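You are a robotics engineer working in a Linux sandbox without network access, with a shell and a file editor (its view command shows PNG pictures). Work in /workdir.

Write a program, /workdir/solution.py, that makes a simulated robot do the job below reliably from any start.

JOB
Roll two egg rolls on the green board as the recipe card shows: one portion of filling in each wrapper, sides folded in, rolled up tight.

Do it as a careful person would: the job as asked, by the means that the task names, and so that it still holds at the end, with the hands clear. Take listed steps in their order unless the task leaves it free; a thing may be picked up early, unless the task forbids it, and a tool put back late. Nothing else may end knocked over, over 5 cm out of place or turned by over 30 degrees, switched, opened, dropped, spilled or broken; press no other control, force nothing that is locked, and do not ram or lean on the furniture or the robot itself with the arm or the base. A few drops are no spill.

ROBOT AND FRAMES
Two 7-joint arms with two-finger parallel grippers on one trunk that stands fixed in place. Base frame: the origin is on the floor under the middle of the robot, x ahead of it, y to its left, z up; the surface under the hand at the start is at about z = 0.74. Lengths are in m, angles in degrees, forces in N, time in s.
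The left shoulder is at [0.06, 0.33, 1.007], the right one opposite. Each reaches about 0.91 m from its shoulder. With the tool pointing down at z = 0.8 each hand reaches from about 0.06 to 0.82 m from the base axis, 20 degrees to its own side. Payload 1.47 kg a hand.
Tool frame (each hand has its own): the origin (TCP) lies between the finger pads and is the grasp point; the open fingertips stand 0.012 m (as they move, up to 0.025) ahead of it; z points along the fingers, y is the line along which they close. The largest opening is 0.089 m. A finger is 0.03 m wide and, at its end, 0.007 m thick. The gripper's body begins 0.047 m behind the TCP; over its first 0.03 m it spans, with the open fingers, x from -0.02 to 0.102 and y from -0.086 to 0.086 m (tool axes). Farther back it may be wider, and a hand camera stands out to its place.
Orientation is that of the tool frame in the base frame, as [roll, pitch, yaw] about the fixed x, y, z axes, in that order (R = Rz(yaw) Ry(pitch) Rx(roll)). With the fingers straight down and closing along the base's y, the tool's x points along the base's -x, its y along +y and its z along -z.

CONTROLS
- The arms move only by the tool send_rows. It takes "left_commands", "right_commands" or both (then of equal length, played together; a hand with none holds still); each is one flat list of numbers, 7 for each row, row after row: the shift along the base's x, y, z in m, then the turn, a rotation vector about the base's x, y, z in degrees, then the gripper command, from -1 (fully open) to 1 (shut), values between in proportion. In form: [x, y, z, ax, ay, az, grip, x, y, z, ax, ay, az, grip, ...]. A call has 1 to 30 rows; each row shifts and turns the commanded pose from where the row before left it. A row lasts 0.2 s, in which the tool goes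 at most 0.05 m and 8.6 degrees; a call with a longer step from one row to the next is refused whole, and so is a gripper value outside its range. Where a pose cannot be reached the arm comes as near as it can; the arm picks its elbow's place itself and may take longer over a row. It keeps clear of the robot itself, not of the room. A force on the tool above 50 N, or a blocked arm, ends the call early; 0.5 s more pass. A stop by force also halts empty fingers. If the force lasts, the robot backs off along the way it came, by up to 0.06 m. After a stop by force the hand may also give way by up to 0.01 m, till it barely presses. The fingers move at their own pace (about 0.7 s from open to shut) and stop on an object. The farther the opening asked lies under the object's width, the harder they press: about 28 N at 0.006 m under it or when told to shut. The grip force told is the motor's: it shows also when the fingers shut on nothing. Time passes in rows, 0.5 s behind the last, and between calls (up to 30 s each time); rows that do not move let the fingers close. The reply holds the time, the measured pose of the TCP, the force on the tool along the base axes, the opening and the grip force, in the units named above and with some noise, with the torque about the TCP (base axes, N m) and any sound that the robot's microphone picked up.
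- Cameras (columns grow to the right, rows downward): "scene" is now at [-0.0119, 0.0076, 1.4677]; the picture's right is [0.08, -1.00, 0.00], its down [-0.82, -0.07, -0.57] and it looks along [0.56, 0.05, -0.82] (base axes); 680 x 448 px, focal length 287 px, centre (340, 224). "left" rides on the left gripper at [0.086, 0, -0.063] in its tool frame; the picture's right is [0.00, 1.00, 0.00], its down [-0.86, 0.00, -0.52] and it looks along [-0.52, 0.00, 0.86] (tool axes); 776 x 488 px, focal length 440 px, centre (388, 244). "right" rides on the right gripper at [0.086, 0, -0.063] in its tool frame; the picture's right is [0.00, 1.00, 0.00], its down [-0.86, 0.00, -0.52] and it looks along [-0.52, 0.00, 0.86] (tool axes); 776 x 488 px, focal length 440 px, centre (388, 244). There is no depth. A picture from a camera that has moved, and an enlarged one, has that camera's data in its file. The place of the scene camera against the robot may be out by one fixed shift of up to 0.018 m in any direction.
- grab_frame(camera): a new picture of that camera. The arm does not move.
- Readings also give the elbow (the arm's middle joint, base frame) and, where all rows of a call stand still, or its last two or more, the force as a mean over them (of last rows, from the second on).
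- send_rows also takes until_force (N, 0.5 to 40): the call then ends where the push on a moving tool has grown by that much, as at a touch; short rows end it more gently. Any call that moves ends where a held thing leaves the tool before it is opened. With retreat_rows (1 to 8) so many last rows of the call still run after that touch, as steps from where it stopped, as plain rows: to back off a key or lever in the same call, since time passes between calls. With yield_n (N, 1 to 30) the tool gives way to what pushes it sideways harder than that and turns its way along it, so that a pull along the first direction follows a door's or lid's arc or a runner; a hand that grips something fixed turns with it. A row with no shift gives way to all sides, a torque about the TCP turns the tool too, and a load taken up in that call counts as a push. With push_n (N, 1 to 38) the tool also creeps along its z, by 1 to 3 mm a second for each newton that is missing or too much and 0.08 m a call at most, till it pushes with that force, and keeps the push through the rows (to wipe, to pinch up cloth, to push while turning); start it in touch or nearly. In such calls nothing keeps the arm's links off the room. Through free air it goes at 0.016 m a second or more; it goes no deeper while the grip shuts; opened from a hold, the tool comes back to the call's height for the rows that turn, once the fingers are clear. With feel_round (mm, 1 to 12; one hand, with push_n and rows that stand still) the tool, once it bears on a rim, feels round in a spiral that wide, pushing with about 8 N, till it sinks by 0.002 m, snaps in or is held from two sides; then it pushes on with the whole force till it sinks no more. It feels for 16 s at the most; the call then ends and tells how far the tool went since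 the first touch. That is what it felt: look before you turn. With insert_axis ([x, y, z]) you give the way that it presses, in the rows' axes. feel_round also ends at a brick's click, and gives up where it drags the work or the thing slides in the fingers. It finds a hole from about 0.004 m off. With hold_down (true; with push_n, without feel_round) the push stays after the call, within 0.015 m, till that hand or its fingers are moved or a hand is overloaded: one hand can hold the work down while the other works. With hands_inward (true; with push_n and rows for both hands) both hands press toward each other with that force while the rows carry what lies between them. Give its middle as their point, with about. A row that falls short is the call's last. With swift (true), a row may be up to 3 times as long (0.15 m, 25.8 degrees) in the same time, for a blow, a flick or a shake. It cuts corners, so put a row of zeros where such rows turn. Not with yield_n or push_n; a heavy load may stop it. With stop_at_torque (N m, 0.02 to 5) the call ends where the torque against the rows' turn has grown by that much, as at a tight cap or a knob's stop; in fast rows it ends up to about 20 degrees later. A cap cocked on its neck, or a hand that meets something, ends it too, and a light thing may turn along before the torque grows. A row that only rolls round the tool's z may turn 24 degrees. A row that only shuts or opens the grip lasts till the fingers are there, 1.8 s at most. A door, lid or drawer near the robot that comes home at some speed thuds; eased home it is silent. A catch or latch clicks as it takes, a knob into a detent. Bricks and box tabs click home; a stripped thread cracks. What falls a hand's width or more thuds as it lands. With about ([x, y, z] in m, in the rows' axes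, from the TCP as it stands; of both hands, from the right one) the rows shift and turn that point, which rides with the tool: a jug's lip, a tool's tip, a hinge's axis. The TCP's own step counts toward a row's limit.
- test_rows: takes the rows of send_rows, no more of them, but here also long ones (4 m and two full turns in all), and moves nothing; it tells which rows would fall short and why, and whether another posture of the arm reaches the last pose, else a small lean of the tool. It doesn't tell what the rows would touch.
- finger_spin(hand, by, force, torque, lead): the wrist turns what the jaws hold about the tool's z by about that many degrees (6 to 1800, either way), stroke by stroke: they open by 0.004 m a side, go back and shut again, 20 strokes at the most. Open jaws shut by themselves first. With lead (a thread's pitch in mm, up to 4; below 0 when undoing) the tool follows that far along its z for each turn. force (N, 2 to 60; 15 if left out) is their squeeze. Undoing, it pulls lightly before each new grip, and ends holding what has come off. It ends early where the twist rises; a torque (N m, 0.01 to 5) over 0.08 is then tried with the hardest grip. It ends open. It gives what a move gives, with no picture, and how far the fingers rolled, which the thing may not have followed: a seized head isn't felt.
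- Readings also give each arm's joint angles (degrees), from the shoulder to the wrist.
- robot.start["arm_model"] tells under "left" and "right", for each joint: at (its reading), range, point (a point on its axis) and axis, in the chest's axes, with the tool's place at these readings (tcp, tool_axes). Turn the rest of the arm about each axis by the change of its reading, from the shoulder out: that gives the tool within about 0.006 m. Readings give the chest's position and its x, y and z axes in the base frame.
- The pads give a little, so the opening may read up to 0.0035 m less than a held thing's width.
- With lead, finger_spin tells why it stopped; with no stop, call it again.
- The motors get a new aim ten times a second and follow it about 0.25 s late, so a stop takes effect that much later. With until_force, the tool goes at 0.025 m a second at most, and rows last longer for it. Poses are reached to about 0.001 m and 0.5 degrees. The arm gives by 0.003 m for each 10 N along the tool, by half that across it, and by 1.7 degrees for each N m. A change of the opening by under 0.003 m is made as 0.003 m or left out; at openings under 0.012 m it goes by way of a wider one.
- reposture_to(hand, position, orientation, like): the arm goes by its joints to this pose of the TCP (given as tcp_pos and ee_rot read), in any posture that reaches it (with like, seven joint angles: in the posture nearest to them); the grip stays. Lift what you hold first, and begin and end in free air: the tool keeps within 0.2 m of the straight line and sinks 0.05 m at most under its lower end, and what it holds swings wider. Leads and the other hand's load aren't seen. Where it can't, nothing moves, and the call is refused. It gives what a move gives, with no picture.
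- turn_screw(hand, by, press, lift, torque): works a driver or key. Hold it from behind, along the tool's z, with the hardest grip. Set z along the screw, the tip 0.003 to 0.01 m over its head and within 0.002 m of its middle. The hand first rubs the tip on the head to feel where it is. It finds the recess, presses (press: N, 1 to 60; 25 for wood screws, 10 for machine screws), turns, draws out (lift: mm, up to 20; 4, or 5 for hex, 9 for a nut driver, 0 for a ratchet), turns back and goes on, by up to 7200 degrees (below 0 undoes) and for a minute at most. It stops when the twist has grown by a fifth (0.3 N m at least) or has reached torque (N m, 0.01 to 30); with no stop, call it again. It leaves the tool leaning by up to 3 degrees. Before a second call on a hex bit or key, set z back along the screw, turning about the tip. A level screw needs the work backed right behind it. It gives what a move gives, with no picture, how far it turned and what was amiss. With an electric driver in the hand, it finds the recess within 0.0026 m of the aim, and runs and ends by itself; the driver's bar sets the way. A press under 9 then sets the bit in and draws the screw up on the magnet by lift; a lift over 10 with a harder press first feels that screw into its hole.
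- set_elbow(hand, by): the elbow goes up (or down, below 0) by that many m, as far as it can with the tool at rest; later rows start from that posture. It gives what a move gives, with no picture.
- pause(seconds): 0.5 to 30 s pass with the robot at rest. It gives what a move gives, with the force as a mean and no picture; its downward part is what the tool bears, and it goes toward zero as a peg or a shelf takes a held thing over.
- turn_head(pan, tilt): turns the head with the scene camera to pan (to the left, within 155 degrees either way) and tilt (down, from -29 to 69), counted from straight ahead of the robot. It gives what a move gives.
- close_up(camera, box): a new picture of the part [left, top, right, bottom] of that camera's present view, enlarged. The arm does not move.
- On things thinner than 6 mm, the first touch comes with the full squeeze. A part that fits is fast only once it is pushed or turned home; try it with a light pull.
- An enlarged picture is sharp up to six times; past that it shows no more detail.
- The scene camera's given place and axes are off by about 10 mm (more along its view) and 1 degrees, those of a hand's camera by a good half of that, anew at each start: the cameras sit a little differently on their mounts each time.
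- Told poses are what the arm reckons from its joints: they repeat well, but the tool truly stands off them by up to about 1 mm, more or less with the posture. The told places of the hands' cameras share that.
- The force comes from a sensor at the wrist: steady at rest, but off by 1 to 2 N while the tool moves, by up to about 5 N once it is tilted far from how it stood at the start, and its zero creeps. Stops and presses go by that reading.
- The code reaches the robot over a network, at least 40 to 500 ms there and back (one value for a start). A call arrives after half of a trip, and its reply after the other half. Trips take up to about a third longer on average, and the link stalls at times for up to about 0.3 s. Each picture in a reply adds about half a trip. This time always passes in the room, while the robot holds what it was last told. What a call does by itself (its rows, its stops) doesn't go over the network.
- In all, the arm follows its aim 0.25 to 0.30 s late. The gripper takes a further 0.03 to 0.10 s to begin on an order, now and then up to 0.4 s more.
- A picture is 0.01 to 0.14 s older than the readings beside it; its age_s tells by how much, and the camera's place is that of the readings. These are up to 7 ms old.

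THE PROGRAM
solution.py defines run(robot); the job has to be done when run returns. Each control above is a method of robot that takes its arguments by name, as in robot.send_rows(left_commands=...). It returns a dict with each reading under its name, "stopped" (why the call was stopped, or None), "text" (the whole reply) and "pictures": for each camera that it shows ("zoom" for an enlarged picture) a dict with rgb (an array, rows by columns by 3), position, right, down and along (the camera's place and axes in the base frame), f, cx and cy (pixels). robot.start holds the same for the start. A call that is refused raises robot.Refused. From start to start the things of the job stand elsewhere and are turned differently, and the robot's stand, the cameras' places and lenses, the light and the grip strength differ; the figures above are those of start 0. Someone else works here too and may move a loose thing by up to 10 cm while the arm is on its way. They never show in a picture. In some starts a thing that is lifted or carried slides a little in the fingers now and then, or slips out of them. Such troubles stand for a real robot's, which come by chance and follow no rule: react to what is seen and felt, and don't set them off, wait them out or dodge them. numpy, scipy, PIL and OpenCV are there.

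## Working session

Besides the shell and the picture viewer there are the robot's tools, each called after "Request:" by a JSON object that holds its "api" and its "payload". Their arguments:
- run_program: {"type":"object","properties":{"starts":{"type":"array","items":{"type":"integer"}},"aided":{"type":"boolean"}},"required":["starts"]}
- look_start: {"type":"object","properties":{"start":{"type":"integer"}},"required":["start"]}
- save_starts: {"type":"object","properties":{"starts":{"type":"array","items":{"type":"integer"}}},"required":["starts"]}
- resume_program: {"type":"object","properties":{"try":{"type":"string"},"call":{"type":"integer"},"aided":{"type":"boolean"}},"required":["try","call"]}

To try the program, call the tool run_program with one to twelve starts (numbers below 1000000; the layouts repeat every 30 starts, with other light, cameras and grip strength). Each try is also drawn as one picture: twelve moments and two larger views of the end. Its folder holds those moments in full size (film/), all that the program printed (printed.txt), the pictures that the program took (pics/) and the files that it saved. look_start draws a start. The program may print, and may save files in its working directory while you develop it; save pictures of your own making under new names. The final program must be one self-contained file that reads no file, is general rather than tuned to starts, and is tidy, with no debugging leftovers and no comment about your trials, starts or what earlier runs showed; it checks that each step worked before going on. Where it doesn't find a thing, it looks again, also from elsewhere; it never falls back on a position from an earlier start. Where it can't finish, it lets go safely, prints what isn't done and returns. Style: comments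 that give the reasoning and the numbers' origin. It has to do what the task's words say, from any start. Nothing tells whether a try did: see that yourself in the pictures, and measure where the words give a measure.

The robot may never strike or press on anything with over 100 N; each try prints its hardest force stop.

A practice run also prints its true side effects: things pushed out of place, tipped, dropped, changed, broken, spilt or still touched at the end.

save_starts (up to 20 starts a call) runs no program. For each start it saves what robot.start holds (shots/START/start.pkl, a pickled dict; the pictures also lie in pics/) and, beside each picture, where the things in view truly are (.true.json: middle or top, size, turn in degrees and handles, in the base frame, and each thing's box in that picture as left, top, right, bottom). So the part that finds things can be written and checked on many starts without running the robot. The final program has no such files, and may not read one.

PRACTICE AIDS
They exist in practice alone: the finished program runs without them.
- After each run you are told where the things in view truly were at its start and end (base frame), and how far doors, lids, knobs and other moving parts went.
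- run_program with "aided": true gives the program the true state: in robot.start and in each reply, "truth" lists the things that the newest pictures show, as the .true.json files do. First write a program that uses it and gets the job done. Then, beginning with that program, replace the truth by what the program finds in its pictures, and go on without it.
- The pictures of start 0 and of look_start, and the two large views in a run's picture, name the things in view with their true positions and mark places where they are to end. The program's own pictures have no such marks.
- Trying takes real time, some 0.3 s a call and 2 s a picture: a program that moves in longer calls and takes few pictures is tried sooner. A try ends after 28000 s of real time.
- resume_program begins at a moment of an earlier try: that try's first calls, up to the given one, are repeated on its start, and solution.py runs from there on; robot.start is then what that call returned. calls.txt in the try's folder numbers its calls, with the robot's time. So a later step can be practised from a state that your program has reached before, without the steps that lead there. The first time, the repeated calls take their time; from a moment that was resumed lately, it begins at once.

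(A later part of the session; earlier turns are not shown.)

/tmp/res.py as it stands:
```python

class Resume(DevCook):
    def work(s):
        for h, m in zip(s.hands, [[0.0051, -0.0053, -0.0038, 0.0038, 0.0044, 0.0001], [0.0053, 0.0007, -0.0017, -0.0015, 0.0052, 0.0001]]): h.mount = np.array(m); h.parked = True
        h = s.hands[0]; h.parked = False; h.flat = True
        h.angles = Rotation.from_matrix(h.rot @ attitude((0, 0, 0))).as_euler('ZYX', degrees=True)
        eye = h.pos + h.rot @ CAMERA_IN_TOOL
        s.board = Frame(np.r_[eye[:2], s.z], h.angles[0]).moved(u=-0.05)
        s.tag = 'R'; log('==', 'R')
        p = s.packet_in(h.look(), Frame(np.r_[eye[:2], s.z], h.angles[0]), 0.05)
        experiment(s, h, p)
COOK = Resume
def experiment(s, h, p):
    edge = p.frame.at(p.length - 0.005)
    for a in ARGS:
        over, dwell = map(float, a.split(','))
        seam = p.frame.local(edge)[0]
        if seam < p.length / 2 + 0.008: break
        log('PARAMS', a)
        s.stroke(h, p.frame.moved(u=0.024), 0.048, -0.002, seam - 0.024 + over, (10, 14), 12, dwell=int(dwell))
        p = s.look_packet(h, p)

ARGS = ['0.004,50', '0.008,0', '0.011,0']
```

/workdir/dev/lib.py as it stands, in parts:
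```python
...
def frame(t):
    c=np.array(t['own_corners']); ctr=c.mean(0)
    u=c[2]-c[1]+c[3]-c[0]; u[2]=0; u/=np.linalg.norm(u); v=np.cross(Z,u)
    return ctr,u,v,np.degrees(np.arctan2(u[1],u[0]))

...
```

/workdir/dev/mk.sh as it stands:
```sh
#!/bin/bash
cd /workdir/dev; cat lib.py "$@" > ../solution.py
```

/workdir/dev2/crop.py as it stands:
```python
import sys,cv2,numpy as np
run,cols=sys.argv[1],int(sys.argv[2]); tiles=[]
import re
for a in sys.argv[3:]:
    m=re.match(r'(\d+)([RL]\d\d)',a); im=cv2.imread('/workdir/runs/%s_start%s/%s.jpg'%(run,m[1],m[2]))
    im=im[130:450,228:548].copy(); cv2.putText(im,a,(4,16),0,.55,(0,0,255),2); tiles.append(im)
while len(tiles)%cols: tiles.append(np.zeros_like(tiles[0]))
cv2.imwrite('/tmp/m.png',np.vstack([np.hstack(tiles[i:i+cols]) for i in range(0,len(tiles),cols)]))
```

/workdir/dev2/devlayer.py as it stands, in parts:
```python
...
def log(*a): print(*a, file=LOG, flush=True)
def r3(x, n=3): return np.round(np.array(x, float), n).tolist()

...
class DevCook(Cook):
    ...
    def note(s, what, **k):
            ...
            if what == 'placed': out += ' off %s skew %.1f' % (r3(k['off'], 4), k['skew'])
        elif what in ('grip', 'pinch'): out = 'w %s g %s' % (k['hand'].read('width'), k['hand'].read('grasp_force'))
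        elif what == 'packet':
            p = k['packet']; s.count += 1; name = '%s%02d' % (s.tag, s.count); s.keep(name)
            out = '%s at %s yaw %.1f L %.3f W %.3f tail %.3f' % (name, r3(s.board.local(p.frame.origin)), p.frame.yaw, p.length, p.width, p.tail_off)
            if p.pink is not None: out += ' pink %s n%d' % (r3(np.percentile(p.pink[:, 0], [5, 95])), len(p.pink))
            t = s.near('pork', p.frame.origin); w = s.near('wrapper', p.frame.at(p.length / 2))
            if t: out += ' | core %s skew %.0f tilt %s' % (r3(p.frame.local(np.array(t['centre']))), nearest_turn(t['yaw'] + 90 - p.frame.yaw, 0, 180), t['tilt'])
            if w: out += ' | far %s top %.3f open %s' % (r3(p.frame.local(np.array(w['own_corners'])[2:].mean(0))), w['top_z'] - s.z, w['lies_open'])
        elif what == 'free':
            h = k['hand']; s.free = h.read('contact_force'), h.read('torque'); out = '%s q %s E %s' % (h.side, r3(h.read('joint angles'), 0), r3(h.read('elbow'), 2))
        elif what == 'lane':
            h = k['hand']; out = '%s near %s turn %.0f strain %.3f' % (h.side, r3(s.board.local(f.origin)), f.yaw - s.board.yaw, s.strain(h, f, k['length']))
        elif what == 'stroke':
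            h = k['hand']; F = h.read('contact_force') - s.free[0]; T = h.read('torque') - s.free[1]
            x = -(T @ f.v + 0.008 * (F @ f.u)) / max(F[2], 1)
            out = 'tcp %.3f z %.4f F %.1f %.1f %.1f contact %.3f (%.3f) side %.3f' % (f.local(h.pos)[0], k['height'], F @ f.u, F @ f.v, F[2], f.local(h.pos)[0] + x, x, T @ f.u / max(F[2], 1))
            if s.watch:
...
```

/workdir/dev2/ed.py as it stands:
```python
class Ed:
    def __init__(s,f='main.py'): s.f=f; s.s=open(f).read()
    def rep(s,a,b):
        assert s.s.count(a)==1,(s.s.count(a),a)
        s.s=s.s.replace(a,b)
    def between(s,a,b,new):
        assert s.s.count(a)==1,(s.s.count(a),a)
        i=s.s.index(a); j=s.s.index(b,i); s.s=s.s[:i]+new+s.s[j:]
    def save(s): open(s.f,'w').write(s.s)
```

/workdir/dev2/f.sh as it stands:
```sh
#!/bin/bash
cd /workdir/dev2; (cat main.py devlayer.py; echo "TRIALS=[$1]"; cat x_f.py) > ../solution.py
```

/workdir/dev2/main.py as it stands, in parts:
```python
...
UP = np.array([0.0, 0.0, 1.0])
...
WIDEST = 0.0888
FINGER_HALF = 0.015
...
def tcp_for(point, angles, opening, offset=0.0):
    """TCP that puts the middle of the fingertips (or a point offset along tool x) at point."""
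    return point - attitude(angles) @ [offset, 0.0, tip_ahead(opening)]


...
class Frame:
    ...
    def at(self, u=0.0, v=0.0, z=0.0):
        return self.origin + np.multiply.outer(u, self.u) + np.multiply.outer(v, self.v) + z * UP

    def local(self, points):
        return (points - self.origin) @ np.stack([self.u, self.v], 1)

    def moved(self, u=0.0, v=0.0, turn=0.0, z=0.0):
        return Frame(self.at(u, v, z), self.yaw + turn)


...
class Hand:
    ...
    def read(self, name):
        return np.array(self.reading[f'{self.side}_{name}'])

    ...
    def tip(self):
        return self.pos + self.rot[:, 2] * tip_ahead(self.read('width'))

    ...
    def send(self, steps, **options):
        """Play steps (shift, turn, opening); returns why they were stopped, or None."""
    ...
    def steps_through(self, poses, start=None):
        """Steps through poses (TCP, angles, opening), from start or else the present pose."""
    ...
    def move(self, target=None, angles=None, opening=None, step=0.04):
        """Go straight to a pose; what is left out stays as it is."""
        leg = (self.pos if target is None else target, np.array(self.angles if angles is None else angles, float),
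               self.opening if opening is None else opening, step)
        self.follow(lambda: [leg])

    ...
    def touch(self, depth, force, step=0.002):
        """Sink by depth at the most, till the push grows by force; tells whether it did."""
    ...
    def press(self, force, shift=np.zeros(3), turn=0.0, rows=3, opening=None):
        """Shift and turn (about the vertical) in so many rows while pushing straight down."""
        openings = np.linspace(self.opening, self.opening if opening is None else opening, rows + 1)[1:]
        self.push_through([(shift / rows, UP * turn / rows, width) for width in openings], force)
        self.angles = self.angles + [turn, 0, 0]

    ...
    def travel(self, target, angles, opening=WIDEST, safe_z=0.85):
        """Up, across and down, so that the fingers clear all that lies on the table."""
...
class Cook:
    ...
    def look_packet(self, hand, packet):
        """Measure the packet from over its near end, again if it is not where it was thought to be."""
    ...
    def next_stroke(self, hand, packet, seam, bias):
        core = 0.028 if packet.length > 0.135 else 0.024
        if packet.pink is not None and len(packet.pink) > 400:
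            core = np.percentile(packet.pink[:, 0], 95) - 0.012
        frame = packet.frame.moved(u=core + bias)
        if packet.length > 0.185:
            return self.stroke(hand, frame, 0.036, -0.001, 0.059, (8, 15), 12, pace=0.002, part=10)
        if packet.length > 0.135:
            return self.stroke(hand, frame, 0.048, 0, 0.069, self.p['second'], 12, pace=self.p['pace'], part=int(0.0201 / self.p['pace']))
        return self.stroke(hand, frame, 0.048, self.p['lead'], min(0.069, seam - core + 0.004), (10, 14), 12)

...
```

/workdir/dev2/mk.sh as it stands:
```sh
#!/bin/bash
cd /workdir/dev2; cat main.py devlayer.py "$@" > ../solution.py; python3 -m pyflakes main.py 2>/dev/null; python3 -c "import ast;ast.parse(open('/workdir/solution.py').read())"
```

View /tmp/m.png

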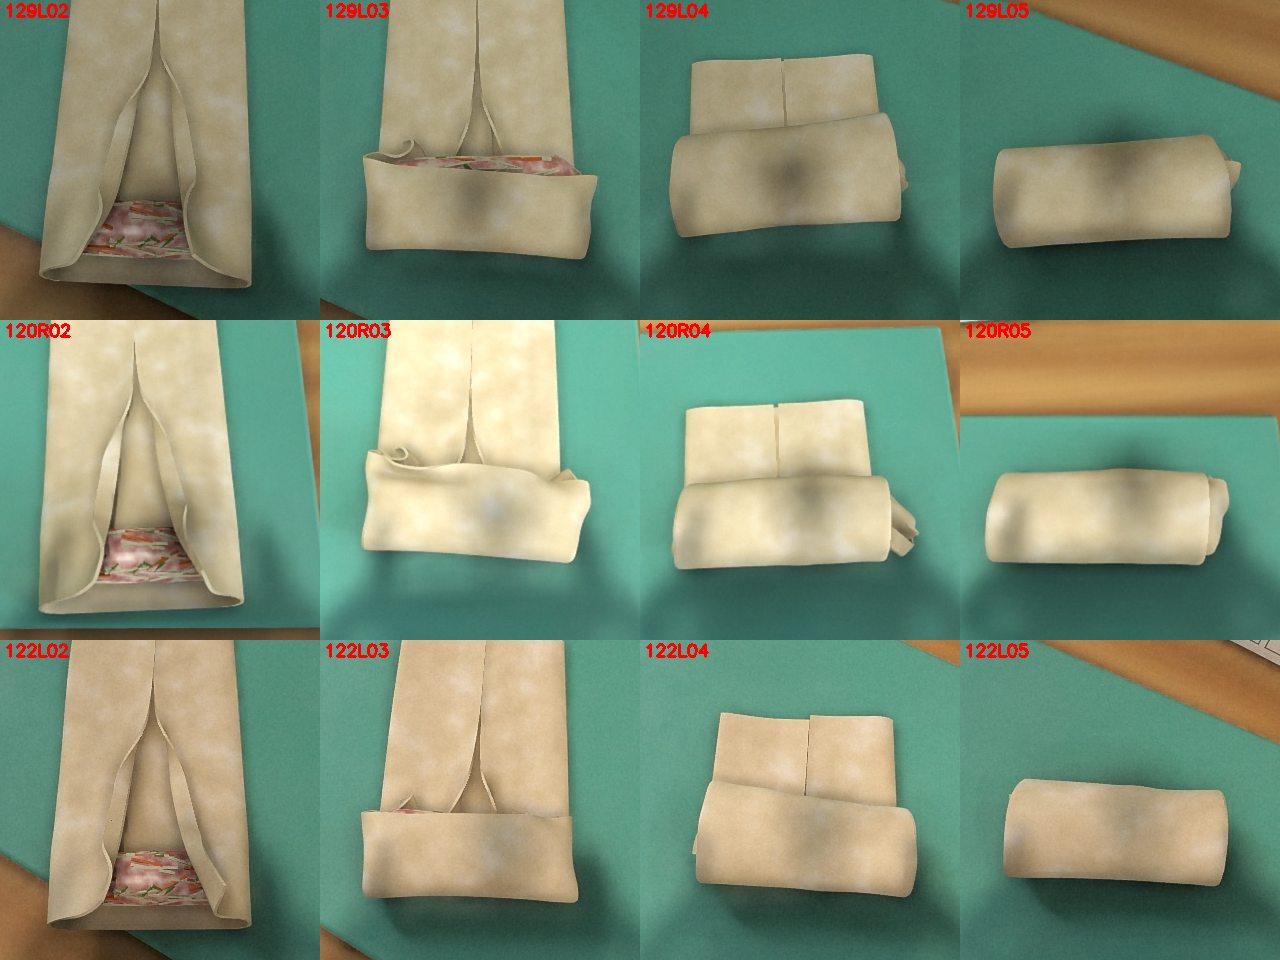

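```bash
cd /workdir/dev2; python3 - <<'EOF'
from ed import Ed
e=Ed()
e.rep("""self.p['second'], 12, pace=self.p['pace'], part=int(0.0201 / self.p['pace']))""","""(12, 14), 12, pace=0.0025, part=8)""")
e.rep("self.p['lead']","-0.002")
e.save()
e=Ed('devlayer.py')
e.rep("w['top_z'] - s.z, w['lies_open'])","w['top_z'] - s.z, w['lies_open'])\n            if w and t: out += ' ears %s' % r3([[*(p.frame.local(np.array(c)) - p.frame.local(np.array(t['centre']))), c[2] - s.z] for c in w['own_corners'][:2]])")
e.save()
EOF
cat > e3.py <<'EOF'
def tuck(s, h, p, side, u, z, reach):
    f = p.frame
    a = np.array([f.yaw, -50., 0])
    op = 0.0
    h.travel(tcp_for(f.at(u, side * 0.08, z), a, op), a, op, safe_z=s.z + 0.085)
    h.move(tcp_for(f.at(u, side * reach, z), a, op), step=0.008)
    h.move(h.pos + 0.03 * UP, step=0.01)
def experiment(s, h, p):
    if ARGS[0] == 'C':
        tuck(s, h, p, -1, 0.022, float(ARGS[1]), float(ARGS[2]))
        p = s.look_packet(h, p)
    for k in range(3):
        s.next_stroke(h, p, p.length, 0)
        p.frame, p.length = p.frame.moved(u=0.03), p.length - 0.03
        p = s.look_packet(h, p)
EOF
python3 r.py 067 129 L02 e3.py C 0.029 0.02
cat > pk.sh <<'EOF'
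grep -h '^packet\|^PARAMS\|^abort' /workdir/runs/$1_*/log.txt | sed 's/ at .* L / L /; s/tail.*| core/core/; s/| far.*top/top/'
EOF
chmod +x pk.sh
```

```text
try 067_start129 call 232
```

Request:
{"api": "resume_program", "payload": {"try": "067_start129", "call": 232, "aided": true}}

```text
start 129: the program ran to its end; ended at 598 s after 61 calls; force stops 0; side effects: none; picture: runs/071_start129/film.png
truly, at the start (base frame, m): square wrapper middle [0.516, 0.345, 0.753], its own corners [[0.425, 0.467, 0.753], [0.394, 0.255, 0.753], [0.607, 0.223, 0.753], [0.638, 0.436, 0.753]], 100% lying open; square wrapper middle [0.48, 0.098, 0.753], its own corners [[0.389, 0.22, 0.753], [0.358, 0.007, 0.753], [0.57, -0.024, 0.753], [0.602, 0.189, 0.753]], 100% lying open; pork filling portion middle [0.513, -0.214, 0.756], turned -110.0 degrees; pork filling portion middle [0.579, -0.238, 0.756], turned -110.0 degrees; green rolling board middle [0.498, 0.222, 0.746], turned -98.0 degrees; recipe card middle [0.828, 0.166, 0.873], turned -83.0 degrees; square filling dish middle [0.546, -0.226, 0.746], turned -110.0 degrees; mini egg roll middle [0.44, -0.46, 0.757], turned 0.0 degrees; mini egg roll middle [0.56, -0.46, 0.757], turned 0.0 degrees
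truly, at the end (base frame, m): square wrapper middle [0.571, 0.237, 0.77], its own corners [[0.593, 0.28, 0.774], [0.593, 0.209, 0.772], [0.581, 0.244, 0.754], [0.58, 0.244, 0.756]], 14% lying open; square wrapper middle [0.547, 0.039, 0.772], its own corners [[0.569, 0.066, 0.763], [0.552, -0.034, 0.757], [0.559, 0.042, 0.755], [0.555, 0.046, 0.755]], 13% lying open; mini egg roll middle [0.44, -0.512, 0.757], turned 0.0 degrees; mini egg roll middle [0.44, -0.564, 0.757], turned 0.0 degrees; mini egg roll middle [0.44, -0.46, 0.757], turned 0.0 degrees; mini egg roll middle [0.44, -0.616, 0.757], turned 0.0 degrees; small baking sheet middle [0.5, -0.538, 0.745], turned -90.0 degrees; rack leg middle [0.43, -0.79, 0.783], turned -90.0 degrees; mini egg roll middle [0.56, -0.512, 0.757], turned 0.0 degrees; mini egg roll middle [0.56, -0.564, 0.757], turned 0.0 degrees; mini egg roll middle [0.56, -0.46, 0.757], turned 0.0 degrees; mini egg roll middle [0.56, -0.616, 0.757], turned 0.0 degrees; leg block middle [0.43, -0.81, 0.75], turned -90.0 degrees
```

```bash
cd /workdir/dev2; ./pk.sh 071; python3 crop.py 071 5 129R01 129R02 129R03 129R04 129R05
```

```text
packet #1 R01 L 0.210 W 0.103 core [0.026, 0.002] skew -1 tilt 0 top 0.057 open 0.52 ears [[-0.009, 0.024, 0.057], [-0.012, -0.021, 0.053]]
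packet #6 R02 L 0.210 W 0.104 core [0.026, 0.002] skew 1 tilt 0 top 0.057 open 0.52 ears [[-0.01, 0.025, 0.057], [-0.015, -0.011, 0.046]]
packet #22 R03 L 0.166 W 0.120 core [0.037, 0.002] skew 2 tilt 176 top 0.033 open 0.41 ears [[0.018, 0.047, 0.005], [0.015, -0.02, 0.01]]
packet #40 R04 L 0.096 W 0.118 core [0.03, 0.004] skew 1 tilt 29 top 0.038 open 0.24 ears [[-0.019, 0.044, 0.022], [-0.021, -0.028, 0.019]]
packet #58 R05 L 0.060 W 0.123 core [0.028, 0.002] skew -1 tilt 140 top 0.043 open 0.14 ears [[0.02, 0.043, 0.022], [0.018, -0.028, 0.02]]
```

View /tmp/m.png

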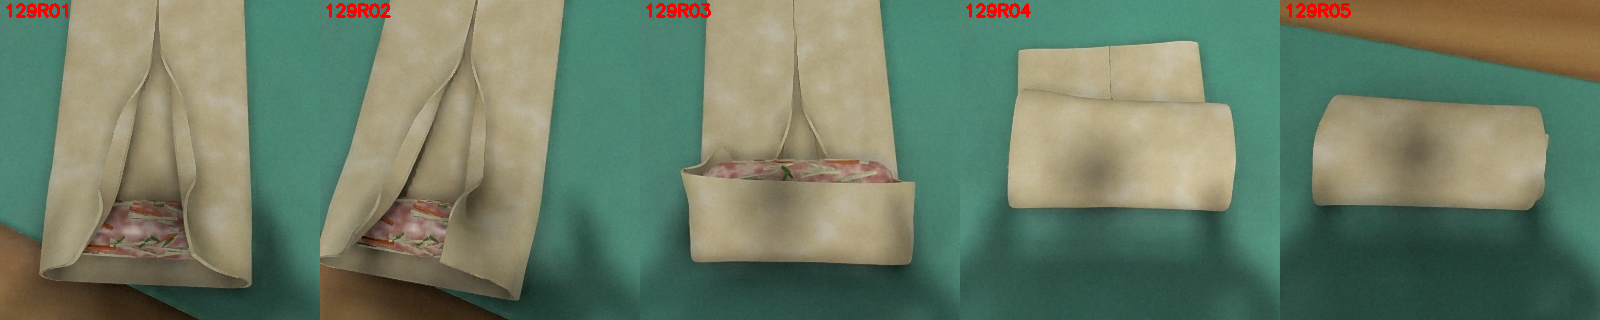

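```bash
cd /workdir/dev2; cat > e3.py <<'EOF'
def tuck2(s, h, p, z0, z1, op, u, nose):
    f = p.frame
    a = np.array([f.yaw, nose - 90, 0])
    at = lambda z, o: tcp_for(f.at(u, 0, z), a, o, -FINGER_HALF)
    h.travel(at(0.068, WIDEST), a, safe_z=s.z + 0.085)
    h.move(at(z0, WIDEST), step=0.008)
    n = 8
    h.send(h.steps_through([(at(z0 + (z1 - z0) * min(1, 2 * k / n), o), a, o) for k, o in enumerate(np.linspace(WIDEST, op, n + 1))][1:]))
    log('PARAMS', h.read('contact_force'), h.read('width'), h.read('grasp_force'))
    h.move(h.pos + 0.035 * UP, step=0.008)
def experiment(s, h, p):
    if ARGS[0] == 'E':
        tuck2(s, h, p, *map(float, ARGS[1:]))
        p = s.look_packet(h, p)
    for k in range(3):
        s.next_stroke(h, p, p.length, 0)
        p.frame, p.length = p.frame.moved(u=0.03), p.length - 0.03
        p = s.look_packet(h, p)
EOF
python3 r.py 067 129 L02 e3.py E 0.036 0.030 0.025 0.036 10
```

```text
try 067_start129 call 232
```

Request:
{"api": "resume_program", "payload": {"try": "067_start129", "call": 232, "aided": true}}

```text
start 129: the program ran to its end; ended at 607 s after 60 calls; force stops 0; side effects: none; picture: runs/072_start129/film.png
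truly, at the start (base frame, m): square wrapper middle [0.516, 0.345, 0.753], its own corners [[0.425, 0.467, 0.753], [0.394, 0.255, 0.753], [0.607, 0.223, 0.753], [0.638, 0.436, 0.753]], 100% lying open; square wrapper middle [0.48, 0.098, 0.753], its own corners [[0.389, 0.22, 0.753], [0.358, 0.007, 0.753], [0.57, -0.024, 0.753], [0.602, 0.189, 0.753]], 100% lying open; pork filling portion middle [0.513, -0.214, 0.756], turned -110.0 degrees; pork filling portion middle [0.579, -0.238, 0.756], turned -110.0 degrees; green rolling board middle [0.498, 0.222, 0.746], turned -98.0 degrees; recipe card middle [0.828, 0.166, 0.873], turned -83.0 degrees; square filling dish middle [0.546, -0.226, 0.746], turned -110.0 degrees; mini egg roll middle [0.44, -0.46, 0.757], turned 0.0 degrees; mini egg roll middle [0.56, -0.46, 0.757], turned 0.0 degrees
truly, at the end (base frame, m): square wrapper middle [0.528, 0.236, 0.768], its own corners [[0.504, 0.26, 0.78], [0.519, 0.185, 0.772], [0.574, 0.243, 0.755], [0.573, 0.245, 0.755]], 20% lying open; square wrapper middle [0.547, 0.039, 0.772], its own corners [[0.569, 0.066, 0.763], [0.552, -0.034, 0.757], [0.559, 0.042, 0.755], [0.555, 0.046, 0.755]], 13% lying open; mini egg roll middle [0.44, -0.512, 0.757], turned 0.0 degrees; mini egg roll middle [0.44, -0.564, 0.757], turned 0.0 degrees; mini egg roll middle [0.44, -0.46, 0.757], turned 0.0 degrees; mini egg roll middle [0.44, -0.616, 0.757], turned 0.0 degrees; small baking sheet middle [0.5, -0.538, 0.745], turned -90.0 degrees; rack leg middle [0.43, -0.79, 0.783], turned -90.0 degrees; mini egg roll middle [0.56, -0.512, 0.757], turned 0.0 degrees; mini egg roll middle [0.56, -0.564, 0.757], turned 0.0 degrees; mini egg roll middle [0.56, -0.46, 0.757], turned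 0.0 degrees; mini egg roll middle [0.56, -0.616, 0.757], turned 0.0 degrees; leg block middle [0.43, -0.81, 0.75], turned -90.0 degrees
```

```bash
cd /workdir/dev2; ./pk.sh 072; python3 crop.py 072 5 129R01 129R02 129R03 129R04 129R05
```

```text
packet #1 R01 L 0.210 W 0.103 core [0.026, 0.002] skew -1 tilt 0 top 0.057 open 0.52 ears [[-0.009, 0.024, 0.057], [-0.012, -0.021, 0.053]]
PARAMS [-0.2  0.7  2.5] 0.022 0.0
packet #7 R02 L 0.210 W 0.104 core [0.025, 0.002] skew -1 tilt 0 top 0.054 open 0.52 ears [[-0.013, 0.019, 0.054], [-0.013, -0.019, 0.052]]
packet #23 R03 L 0.167 W 0.125 core [0.033, 0.003] skew 3 tilt 175 top 0.035 open 0.42 ears [[0.027, 0.033, 0.011], [0.022, -0.045, 0.021]]
packet #41 R04 L 0.107 W 0.122 tail -0.002 top 0.041 open 0.27
abort #53 done=12 sliding=True
packet #57 R05 L 0.077 W 0.124 tail -0.001 top 0.043 open 0.2
```

View /tmp/m.png

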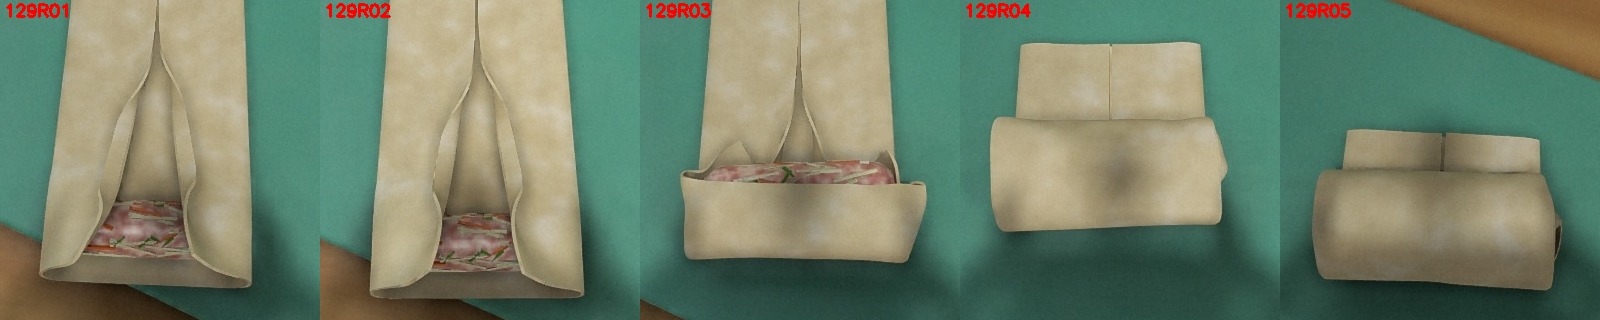

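```bash
cd /workdir/dev2; cat > e3.py <<'EOF'
def tuck3(s, h, p, op0, op1, u, nose, force):
    f = p.frame
    a = np.array([f.yaw, nose - 90, 0])
    at = lambda z, o: tcp_for(f.at(u, 0, z), a, o, -FINGER_HALF if nose < 60 else 0)
    h.travel(at(0.068, WIDEST), a, safe_z=s.z + 0.085)
    h.move(at(0.042, WIDEST), step=0.008)
    h.move(at(0.032, op0), opening=op0, step=0.003)
    h.touch(0.012, 2.5)
    h.press(force, rows=3)
    log('PARAMS', h.read('contact_force'), h.read('width'), h.read('grasp_force'), h.tip[2] - s.z)
    if op1 < op0: h.press(force, rows=6, opening=op1)
    log('PARAMS', h.read('contact_force'), h.read('width'), h.read('grasp_force'), h.tip[2] - s.z)
    h.move(h.pos + 0.035 * UP, step=0.008)
def experiment(s, h, p):
    if ARGS[0] == 'E':
        tuck3(s, h, p, *map(float, ARGS[1:]))
        p = s.look_packet(h, p)
    for k in range(3):
        s.next_stroke(h, p, p.length, 0)
        p.frame, p.length = p.frame.moved(u=0.03), p.length - 0.03
        p = s.look_packet(h, p)
EOF
python3 r.py 067 129 L02 e3.py E 0.076 0.04 0.028 88 5
```

```text
try 067_start129 call 232
```

Request:
{"api": "resume_program", "payload": {"try": "067_start129", "call": 232, "aided": true}}

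```text
start 129: the program ran to its end; ended at 614 s after 68 calls; force stops 0; side effects: none; picture: runs/073_start129/film.png
truly, at the start (base frame, m): square wrapper middle [0.516, 0.345, 0.753], its own corners [[0.425, 0.467, 0.753], [0.394, 0.255, 0.753], [0.607, 0.223, 0.753], [0.638, 0.436, 0.753]], 100% lying open; square wrapper middle [0.48, 0.098, 0.753], its own corners [[0.389, 0.22, 0.753], [0.358, 0.007, 0.753], [0.57, -0.024, 0.753], [0.602, 0.189, 0.753]], 100% lying open; pork filling portion middle [0.513, -0.214, 0.756], turned -110.0 degrees; pork filling portion middle [0.579, -0.238, 0.756], turned -110.0 degrees; green rolling board middle [0.498, 0.222, 0.746], turned -98.0 degrees; recipe card middle [0.828, 0.166, 0.873], turned -83.0 degrees; square filling dish middle [0.546, -0.226, 0.746], turned -110.0 degrees; mini egg roll middle [0.44, -0.46, 0.757], turned 0.0 degrees; mini egg roll middle [0.56, -0.46, 0.757], turned 0.0 degrees
truly, at the end (base frame, m): square wrapper middle [0.545, 0.236, 0.77], its own corners [[0.554, 0.275, 0.775], [0.57, 0.192, 0.775], [0.572, 0.241, 0.755], [0.569, 0.243, 0.755]], 12% lying open; square wrapper middle [0.547, 0.039, 0.772], its own corners [[0.569, 0.066, 0.763], [0.552, -0.034, 0.757], [0.559, 0.042, 0.755], [0.555, 0.046, 0.755]], 13% lying open; mini egg roll middle [0.44, -0.512, 0.757], turned 0.0 degrees; mini egg roll middle [0.44, -0.564, 0.757], turned 0.0 degrees; mini egg roll middle [0.44, -0.46, 0.757], turned 0.0 degrees; mini egg roll middle [0.44, -0.616, 0.757], turned 0.0 degrees; small baking sheet middle [0.5, -0.538, 0.745], turned -90.0 degrees; rack leg middle [0.43, -0.79, 0.783], turned -90.0 degrees; mini egg roll middle [0.56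, -0.512, 0.757], turned 0.0 degrees; mini egg roll middle [0.56, -0.564, 0.757], turned 0.0 degrees; mini egg roll middle [0.56, -0.46, 0.757], turned 0.0 degrees; mini egg roll middle [0.56, -0.616, 0.757], turned 0.0 degrees; leg block middle [0.43, -0.81, 0.75], turned -90.0 degrees
```

```bash
cd /workdir/dev2; ./pk.sh 073; python3 crop.py 073 5 129R01 129R02 129R03 129R04 129R05
```

```text
packet #1 R01 L 0.210 W 0.103 core [0.026, 0.002] skew -1 tilt 0 top 0.057 open 0.52 ears [[-0.009, 0.024, 0.057], [-0.012, -0.021, 0.053]]
PARAMS [-0.4 -1.   4.3] 0.076 0.5 0.02553625448418595
PARAMS [ 0.1 -0.2  5.9] 0.0396 2.4 0.026202853140606774
packet #15 R02 L 0.210 W 0.104 core [0.026, 0.002] skew -1 tilt 1 top 0.054 open 0.52 ears [[-0.013, 0.024, 0.054], [-0.014, -0.017, 0.051]]
packet #31 R03 L 0.160 W 0.116 core [0.027, 0.002] skew -3 tilt 180 top 0.039 open 0.4 ears [[0.026, 0.041, 0.005], [0.023, -0.046, 0.006]]
packet #49 R04 L 0.095 W 0.119 tail 0.001 top 0.036 open 0.24
abort #61 done=12 sliding=True
packet #65 R05 L 0.047 W 0.120 tail 0.000 top 0.043 open 0.12
```

View /tmp/m.png

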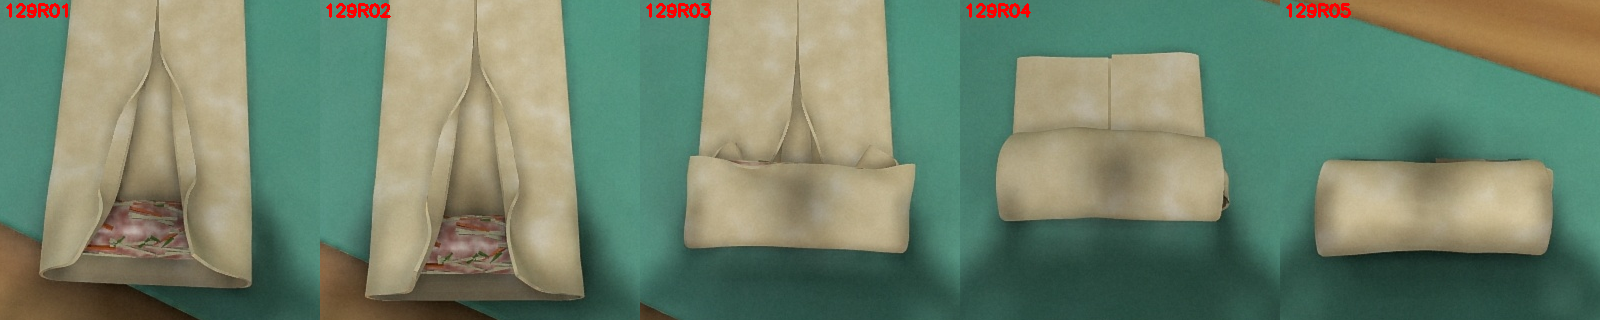

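```bash
cd /workdir/dev2; grep -h '^   \.' /workdir/runs/06[17]_*/log.txt | grep -o ' g=[^ ]* .*' | sed 's/ g=[^ ]* //; s/[0-9.]\+/N/g' | sort | uniq -c | sort -rn | head -20; grep -h 'held\|left the' /workdir/runs/0[4-6]*/log.txt | grep -o 'stopped.*' | sed 's/[0-9.]\+/N/g' | sort | uniq -c; grep -h '^placed' /workdir/runs/067_*/log.txt | cut -c1-130 | head -40; grep -h '^pinch' /workdir/runs/067_*/log.txt | awk '{print $4}' | sort | uniq -c
```

```text
   4858  
    205 stopped in row N (left hand): the force on the tool changed 
    182 stopped in row N (left hand): the force on the tool changed  
    111 stopped in row N (left hand): the held thing left the tool;  
     54 stopped in row N (right hand): the force on the tool change 
     52 stopped in row N (right hand): the force on the tool changed 
     14 stopped in row N (right hand): the held thing left the tool; 
      4 stopped in row N (left hand): the held thing left the tool; 
      1 stopped in row N (left hand): the force on the tool passed i 
      4 stopped in row N (left hand): the held thing left the tool; 
    177 stopped in row N (left hand): the held thing left the tool;  
     41 stopped in row N (right hand): the held thing left the tool; 
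placed #43 err [-0.0021, 0.0019] yawerr -1.2 tilt 0 off [0.0017, 0.0] skew 0.9
placed #62 err [-0.0019, 0.0017] yawerr -1.3 tilt 0 off [0.0025, 0.0025] skew 0.0
placed #159 err [-0.0022, 0.002] yawerr -1.2 tilt 0 off [0.0018, -0.0015] skew 0.9
placed #48 err [-0.002, 0.0011] yawerr -0.9 tilt 0 off [0.0017, -0.0009] skew 1.8
placed #69 err [-0.0016, 0.0015] yawerr -0.2 tilt 0 off [0.001, 0.0005] skew 0.0
placed #180 err [-0.0015, 0.002] yawerr 0.1 tilt 0 off [0.0012, -0.002] skew 0.9
placed #45 err [0.0016, 0.0012] yawerr 0.7 tilt 0 off [0.0, 0.0] skew 0.0
placed #63 err [0.0005, 0.0] yawerr -1.4 tilt 0 off [-0.0003, -0.001] skew 0.9
placed #188 err [0.0015, 0.0012] yawerr 0.7 tilt 0 off [-0.0, -0.0015] skew 0.0
placed #44 err [0.0004, 0.0007] yawerr -1.7 tilt 0 off [-0.0005, -0.005] skew 0.0
placed #63 err [0.0, 0.0004] yawerr -0.8 tilt 0 off [-0.0018, 0.0001] skew 1.0
placed #202 err [0.0005, 0.0002] yawerr -1.7 tilt 0 off [-0.0005, -0.005] skew 0.0
placed #43 err [-0.0017, -0.0002] yawerr 0.7 tilt 0 off [0.0005, -0.001] skew 0.0
placed #62 err [-0.0, -0.0008] yawerr -0.4 tilt 0 off [0.0005, 0.0055] skew 0.0
placed #74 err [-0.0006, -0.0003] yawerr -1.4 tilt 0 off [0.0005, 0.0015] skew 0.0
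placed #214 err [-0.0021, -0.0005] yawerr -1.2 tilt 0 off [0.0009, -0.0] skew 1.9
placed #31 err [-0.0003, 0.0001] yawerr -1.4 tilt 0 off [-0.0001, 0.0006] skew 1.9
placed #49 err [0.0005, -0.0003] yawerr -1.3 tilt 0 off [-0.0005, -0.001] skew 0.0
placed #186 err [-0.0004, -0.0001] yawerr -1.2 tilt 0 off [-0.0, 0.001] skew 1.8
placed #46 err [-0.0015, -0.001] yawerr -1.0 tilt 0 off [0.002, -0.002] skew 0.0
placed #65 err [-0.0018, 0.0001] yawerr -0.3 tilt 0 off [0.0019, 0.002] skew -0.9
placed #176 err [-0.0015, -0.0006] yawerr -1.0 tilt 0 off [0.002, -0.001] skew 0.0
placed #36 err [-0.0009, -0.0004] yawerr -1.1 tilt 0 off [0.0019, 0.0019] skew -0.9
placed #54 err [-0.0005, 0.0023] yawerr -0.9 tilt 0 off [0.001, 0.0005] skew 0.0
placed #152 err [-0.001, 0.0] yawerr -1.2 tilt 0 off [0.0019, 0.0019] skew -0.9
placed #45 err [-0.0026, 0.0011] yawerr -1.6 tilt 0 off [0.0019, 0.0001] skew 1.9
placed #66 err [-0.0024, 0.0017] yawerr -1.5 tilt 0 off [0.0022, 0.0001] skew 0.9
placed #190 err [-0.0026, 0.0011] yawerr -1.5 tilt 0 off [0.002, -0.0004] skew 1.9
placed #38 err [-0.0008, -0.0003] yawerr -1.5 tilt 0 off [0.0009, 0.0022] skew 2.9
placed #55 err [-0.0011, -0.0005] yawerr -1.6 tilt 0 off [0.0012, 0.0045] skew 1.8
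placed #180 err [-0.0016, -0.0001] yawerr -1.4 tilt 0 off [0.0018, 0.0035] skew 2.8
placed #47 err [-0.0018, 0.0005] yawerr -0.5 tilt 0 off [0.0016, -0.005] skew 0.9
placed #68 err [-0.0013, 0.0009] yawerr -0.7 tilt 0 off [0.0005, 0.003] skew 0.0
placed #293 err [-0.0019, 0.0001] yawerr -0.6 tilt 0 off [0.0016, -0.004] skew 1.0
placed #31 err [-0.0021, -0.0011] yawerr -0.9 tilt 0 off [0.0005, -0.003] skew 0.0
placed #50 err [-0.0012, -0.0001] yawerr -1.1 tilt 0 off [0.0, -0.001] skew 0.0
placed #160 err [-0.0017, -0.0016] yawerr -1.0 tilt 0 off [-0.0005, -0.001] skew 0.0
     17 0.0027
      8 0.0028
     19 0.0029
      4 0.0032
```

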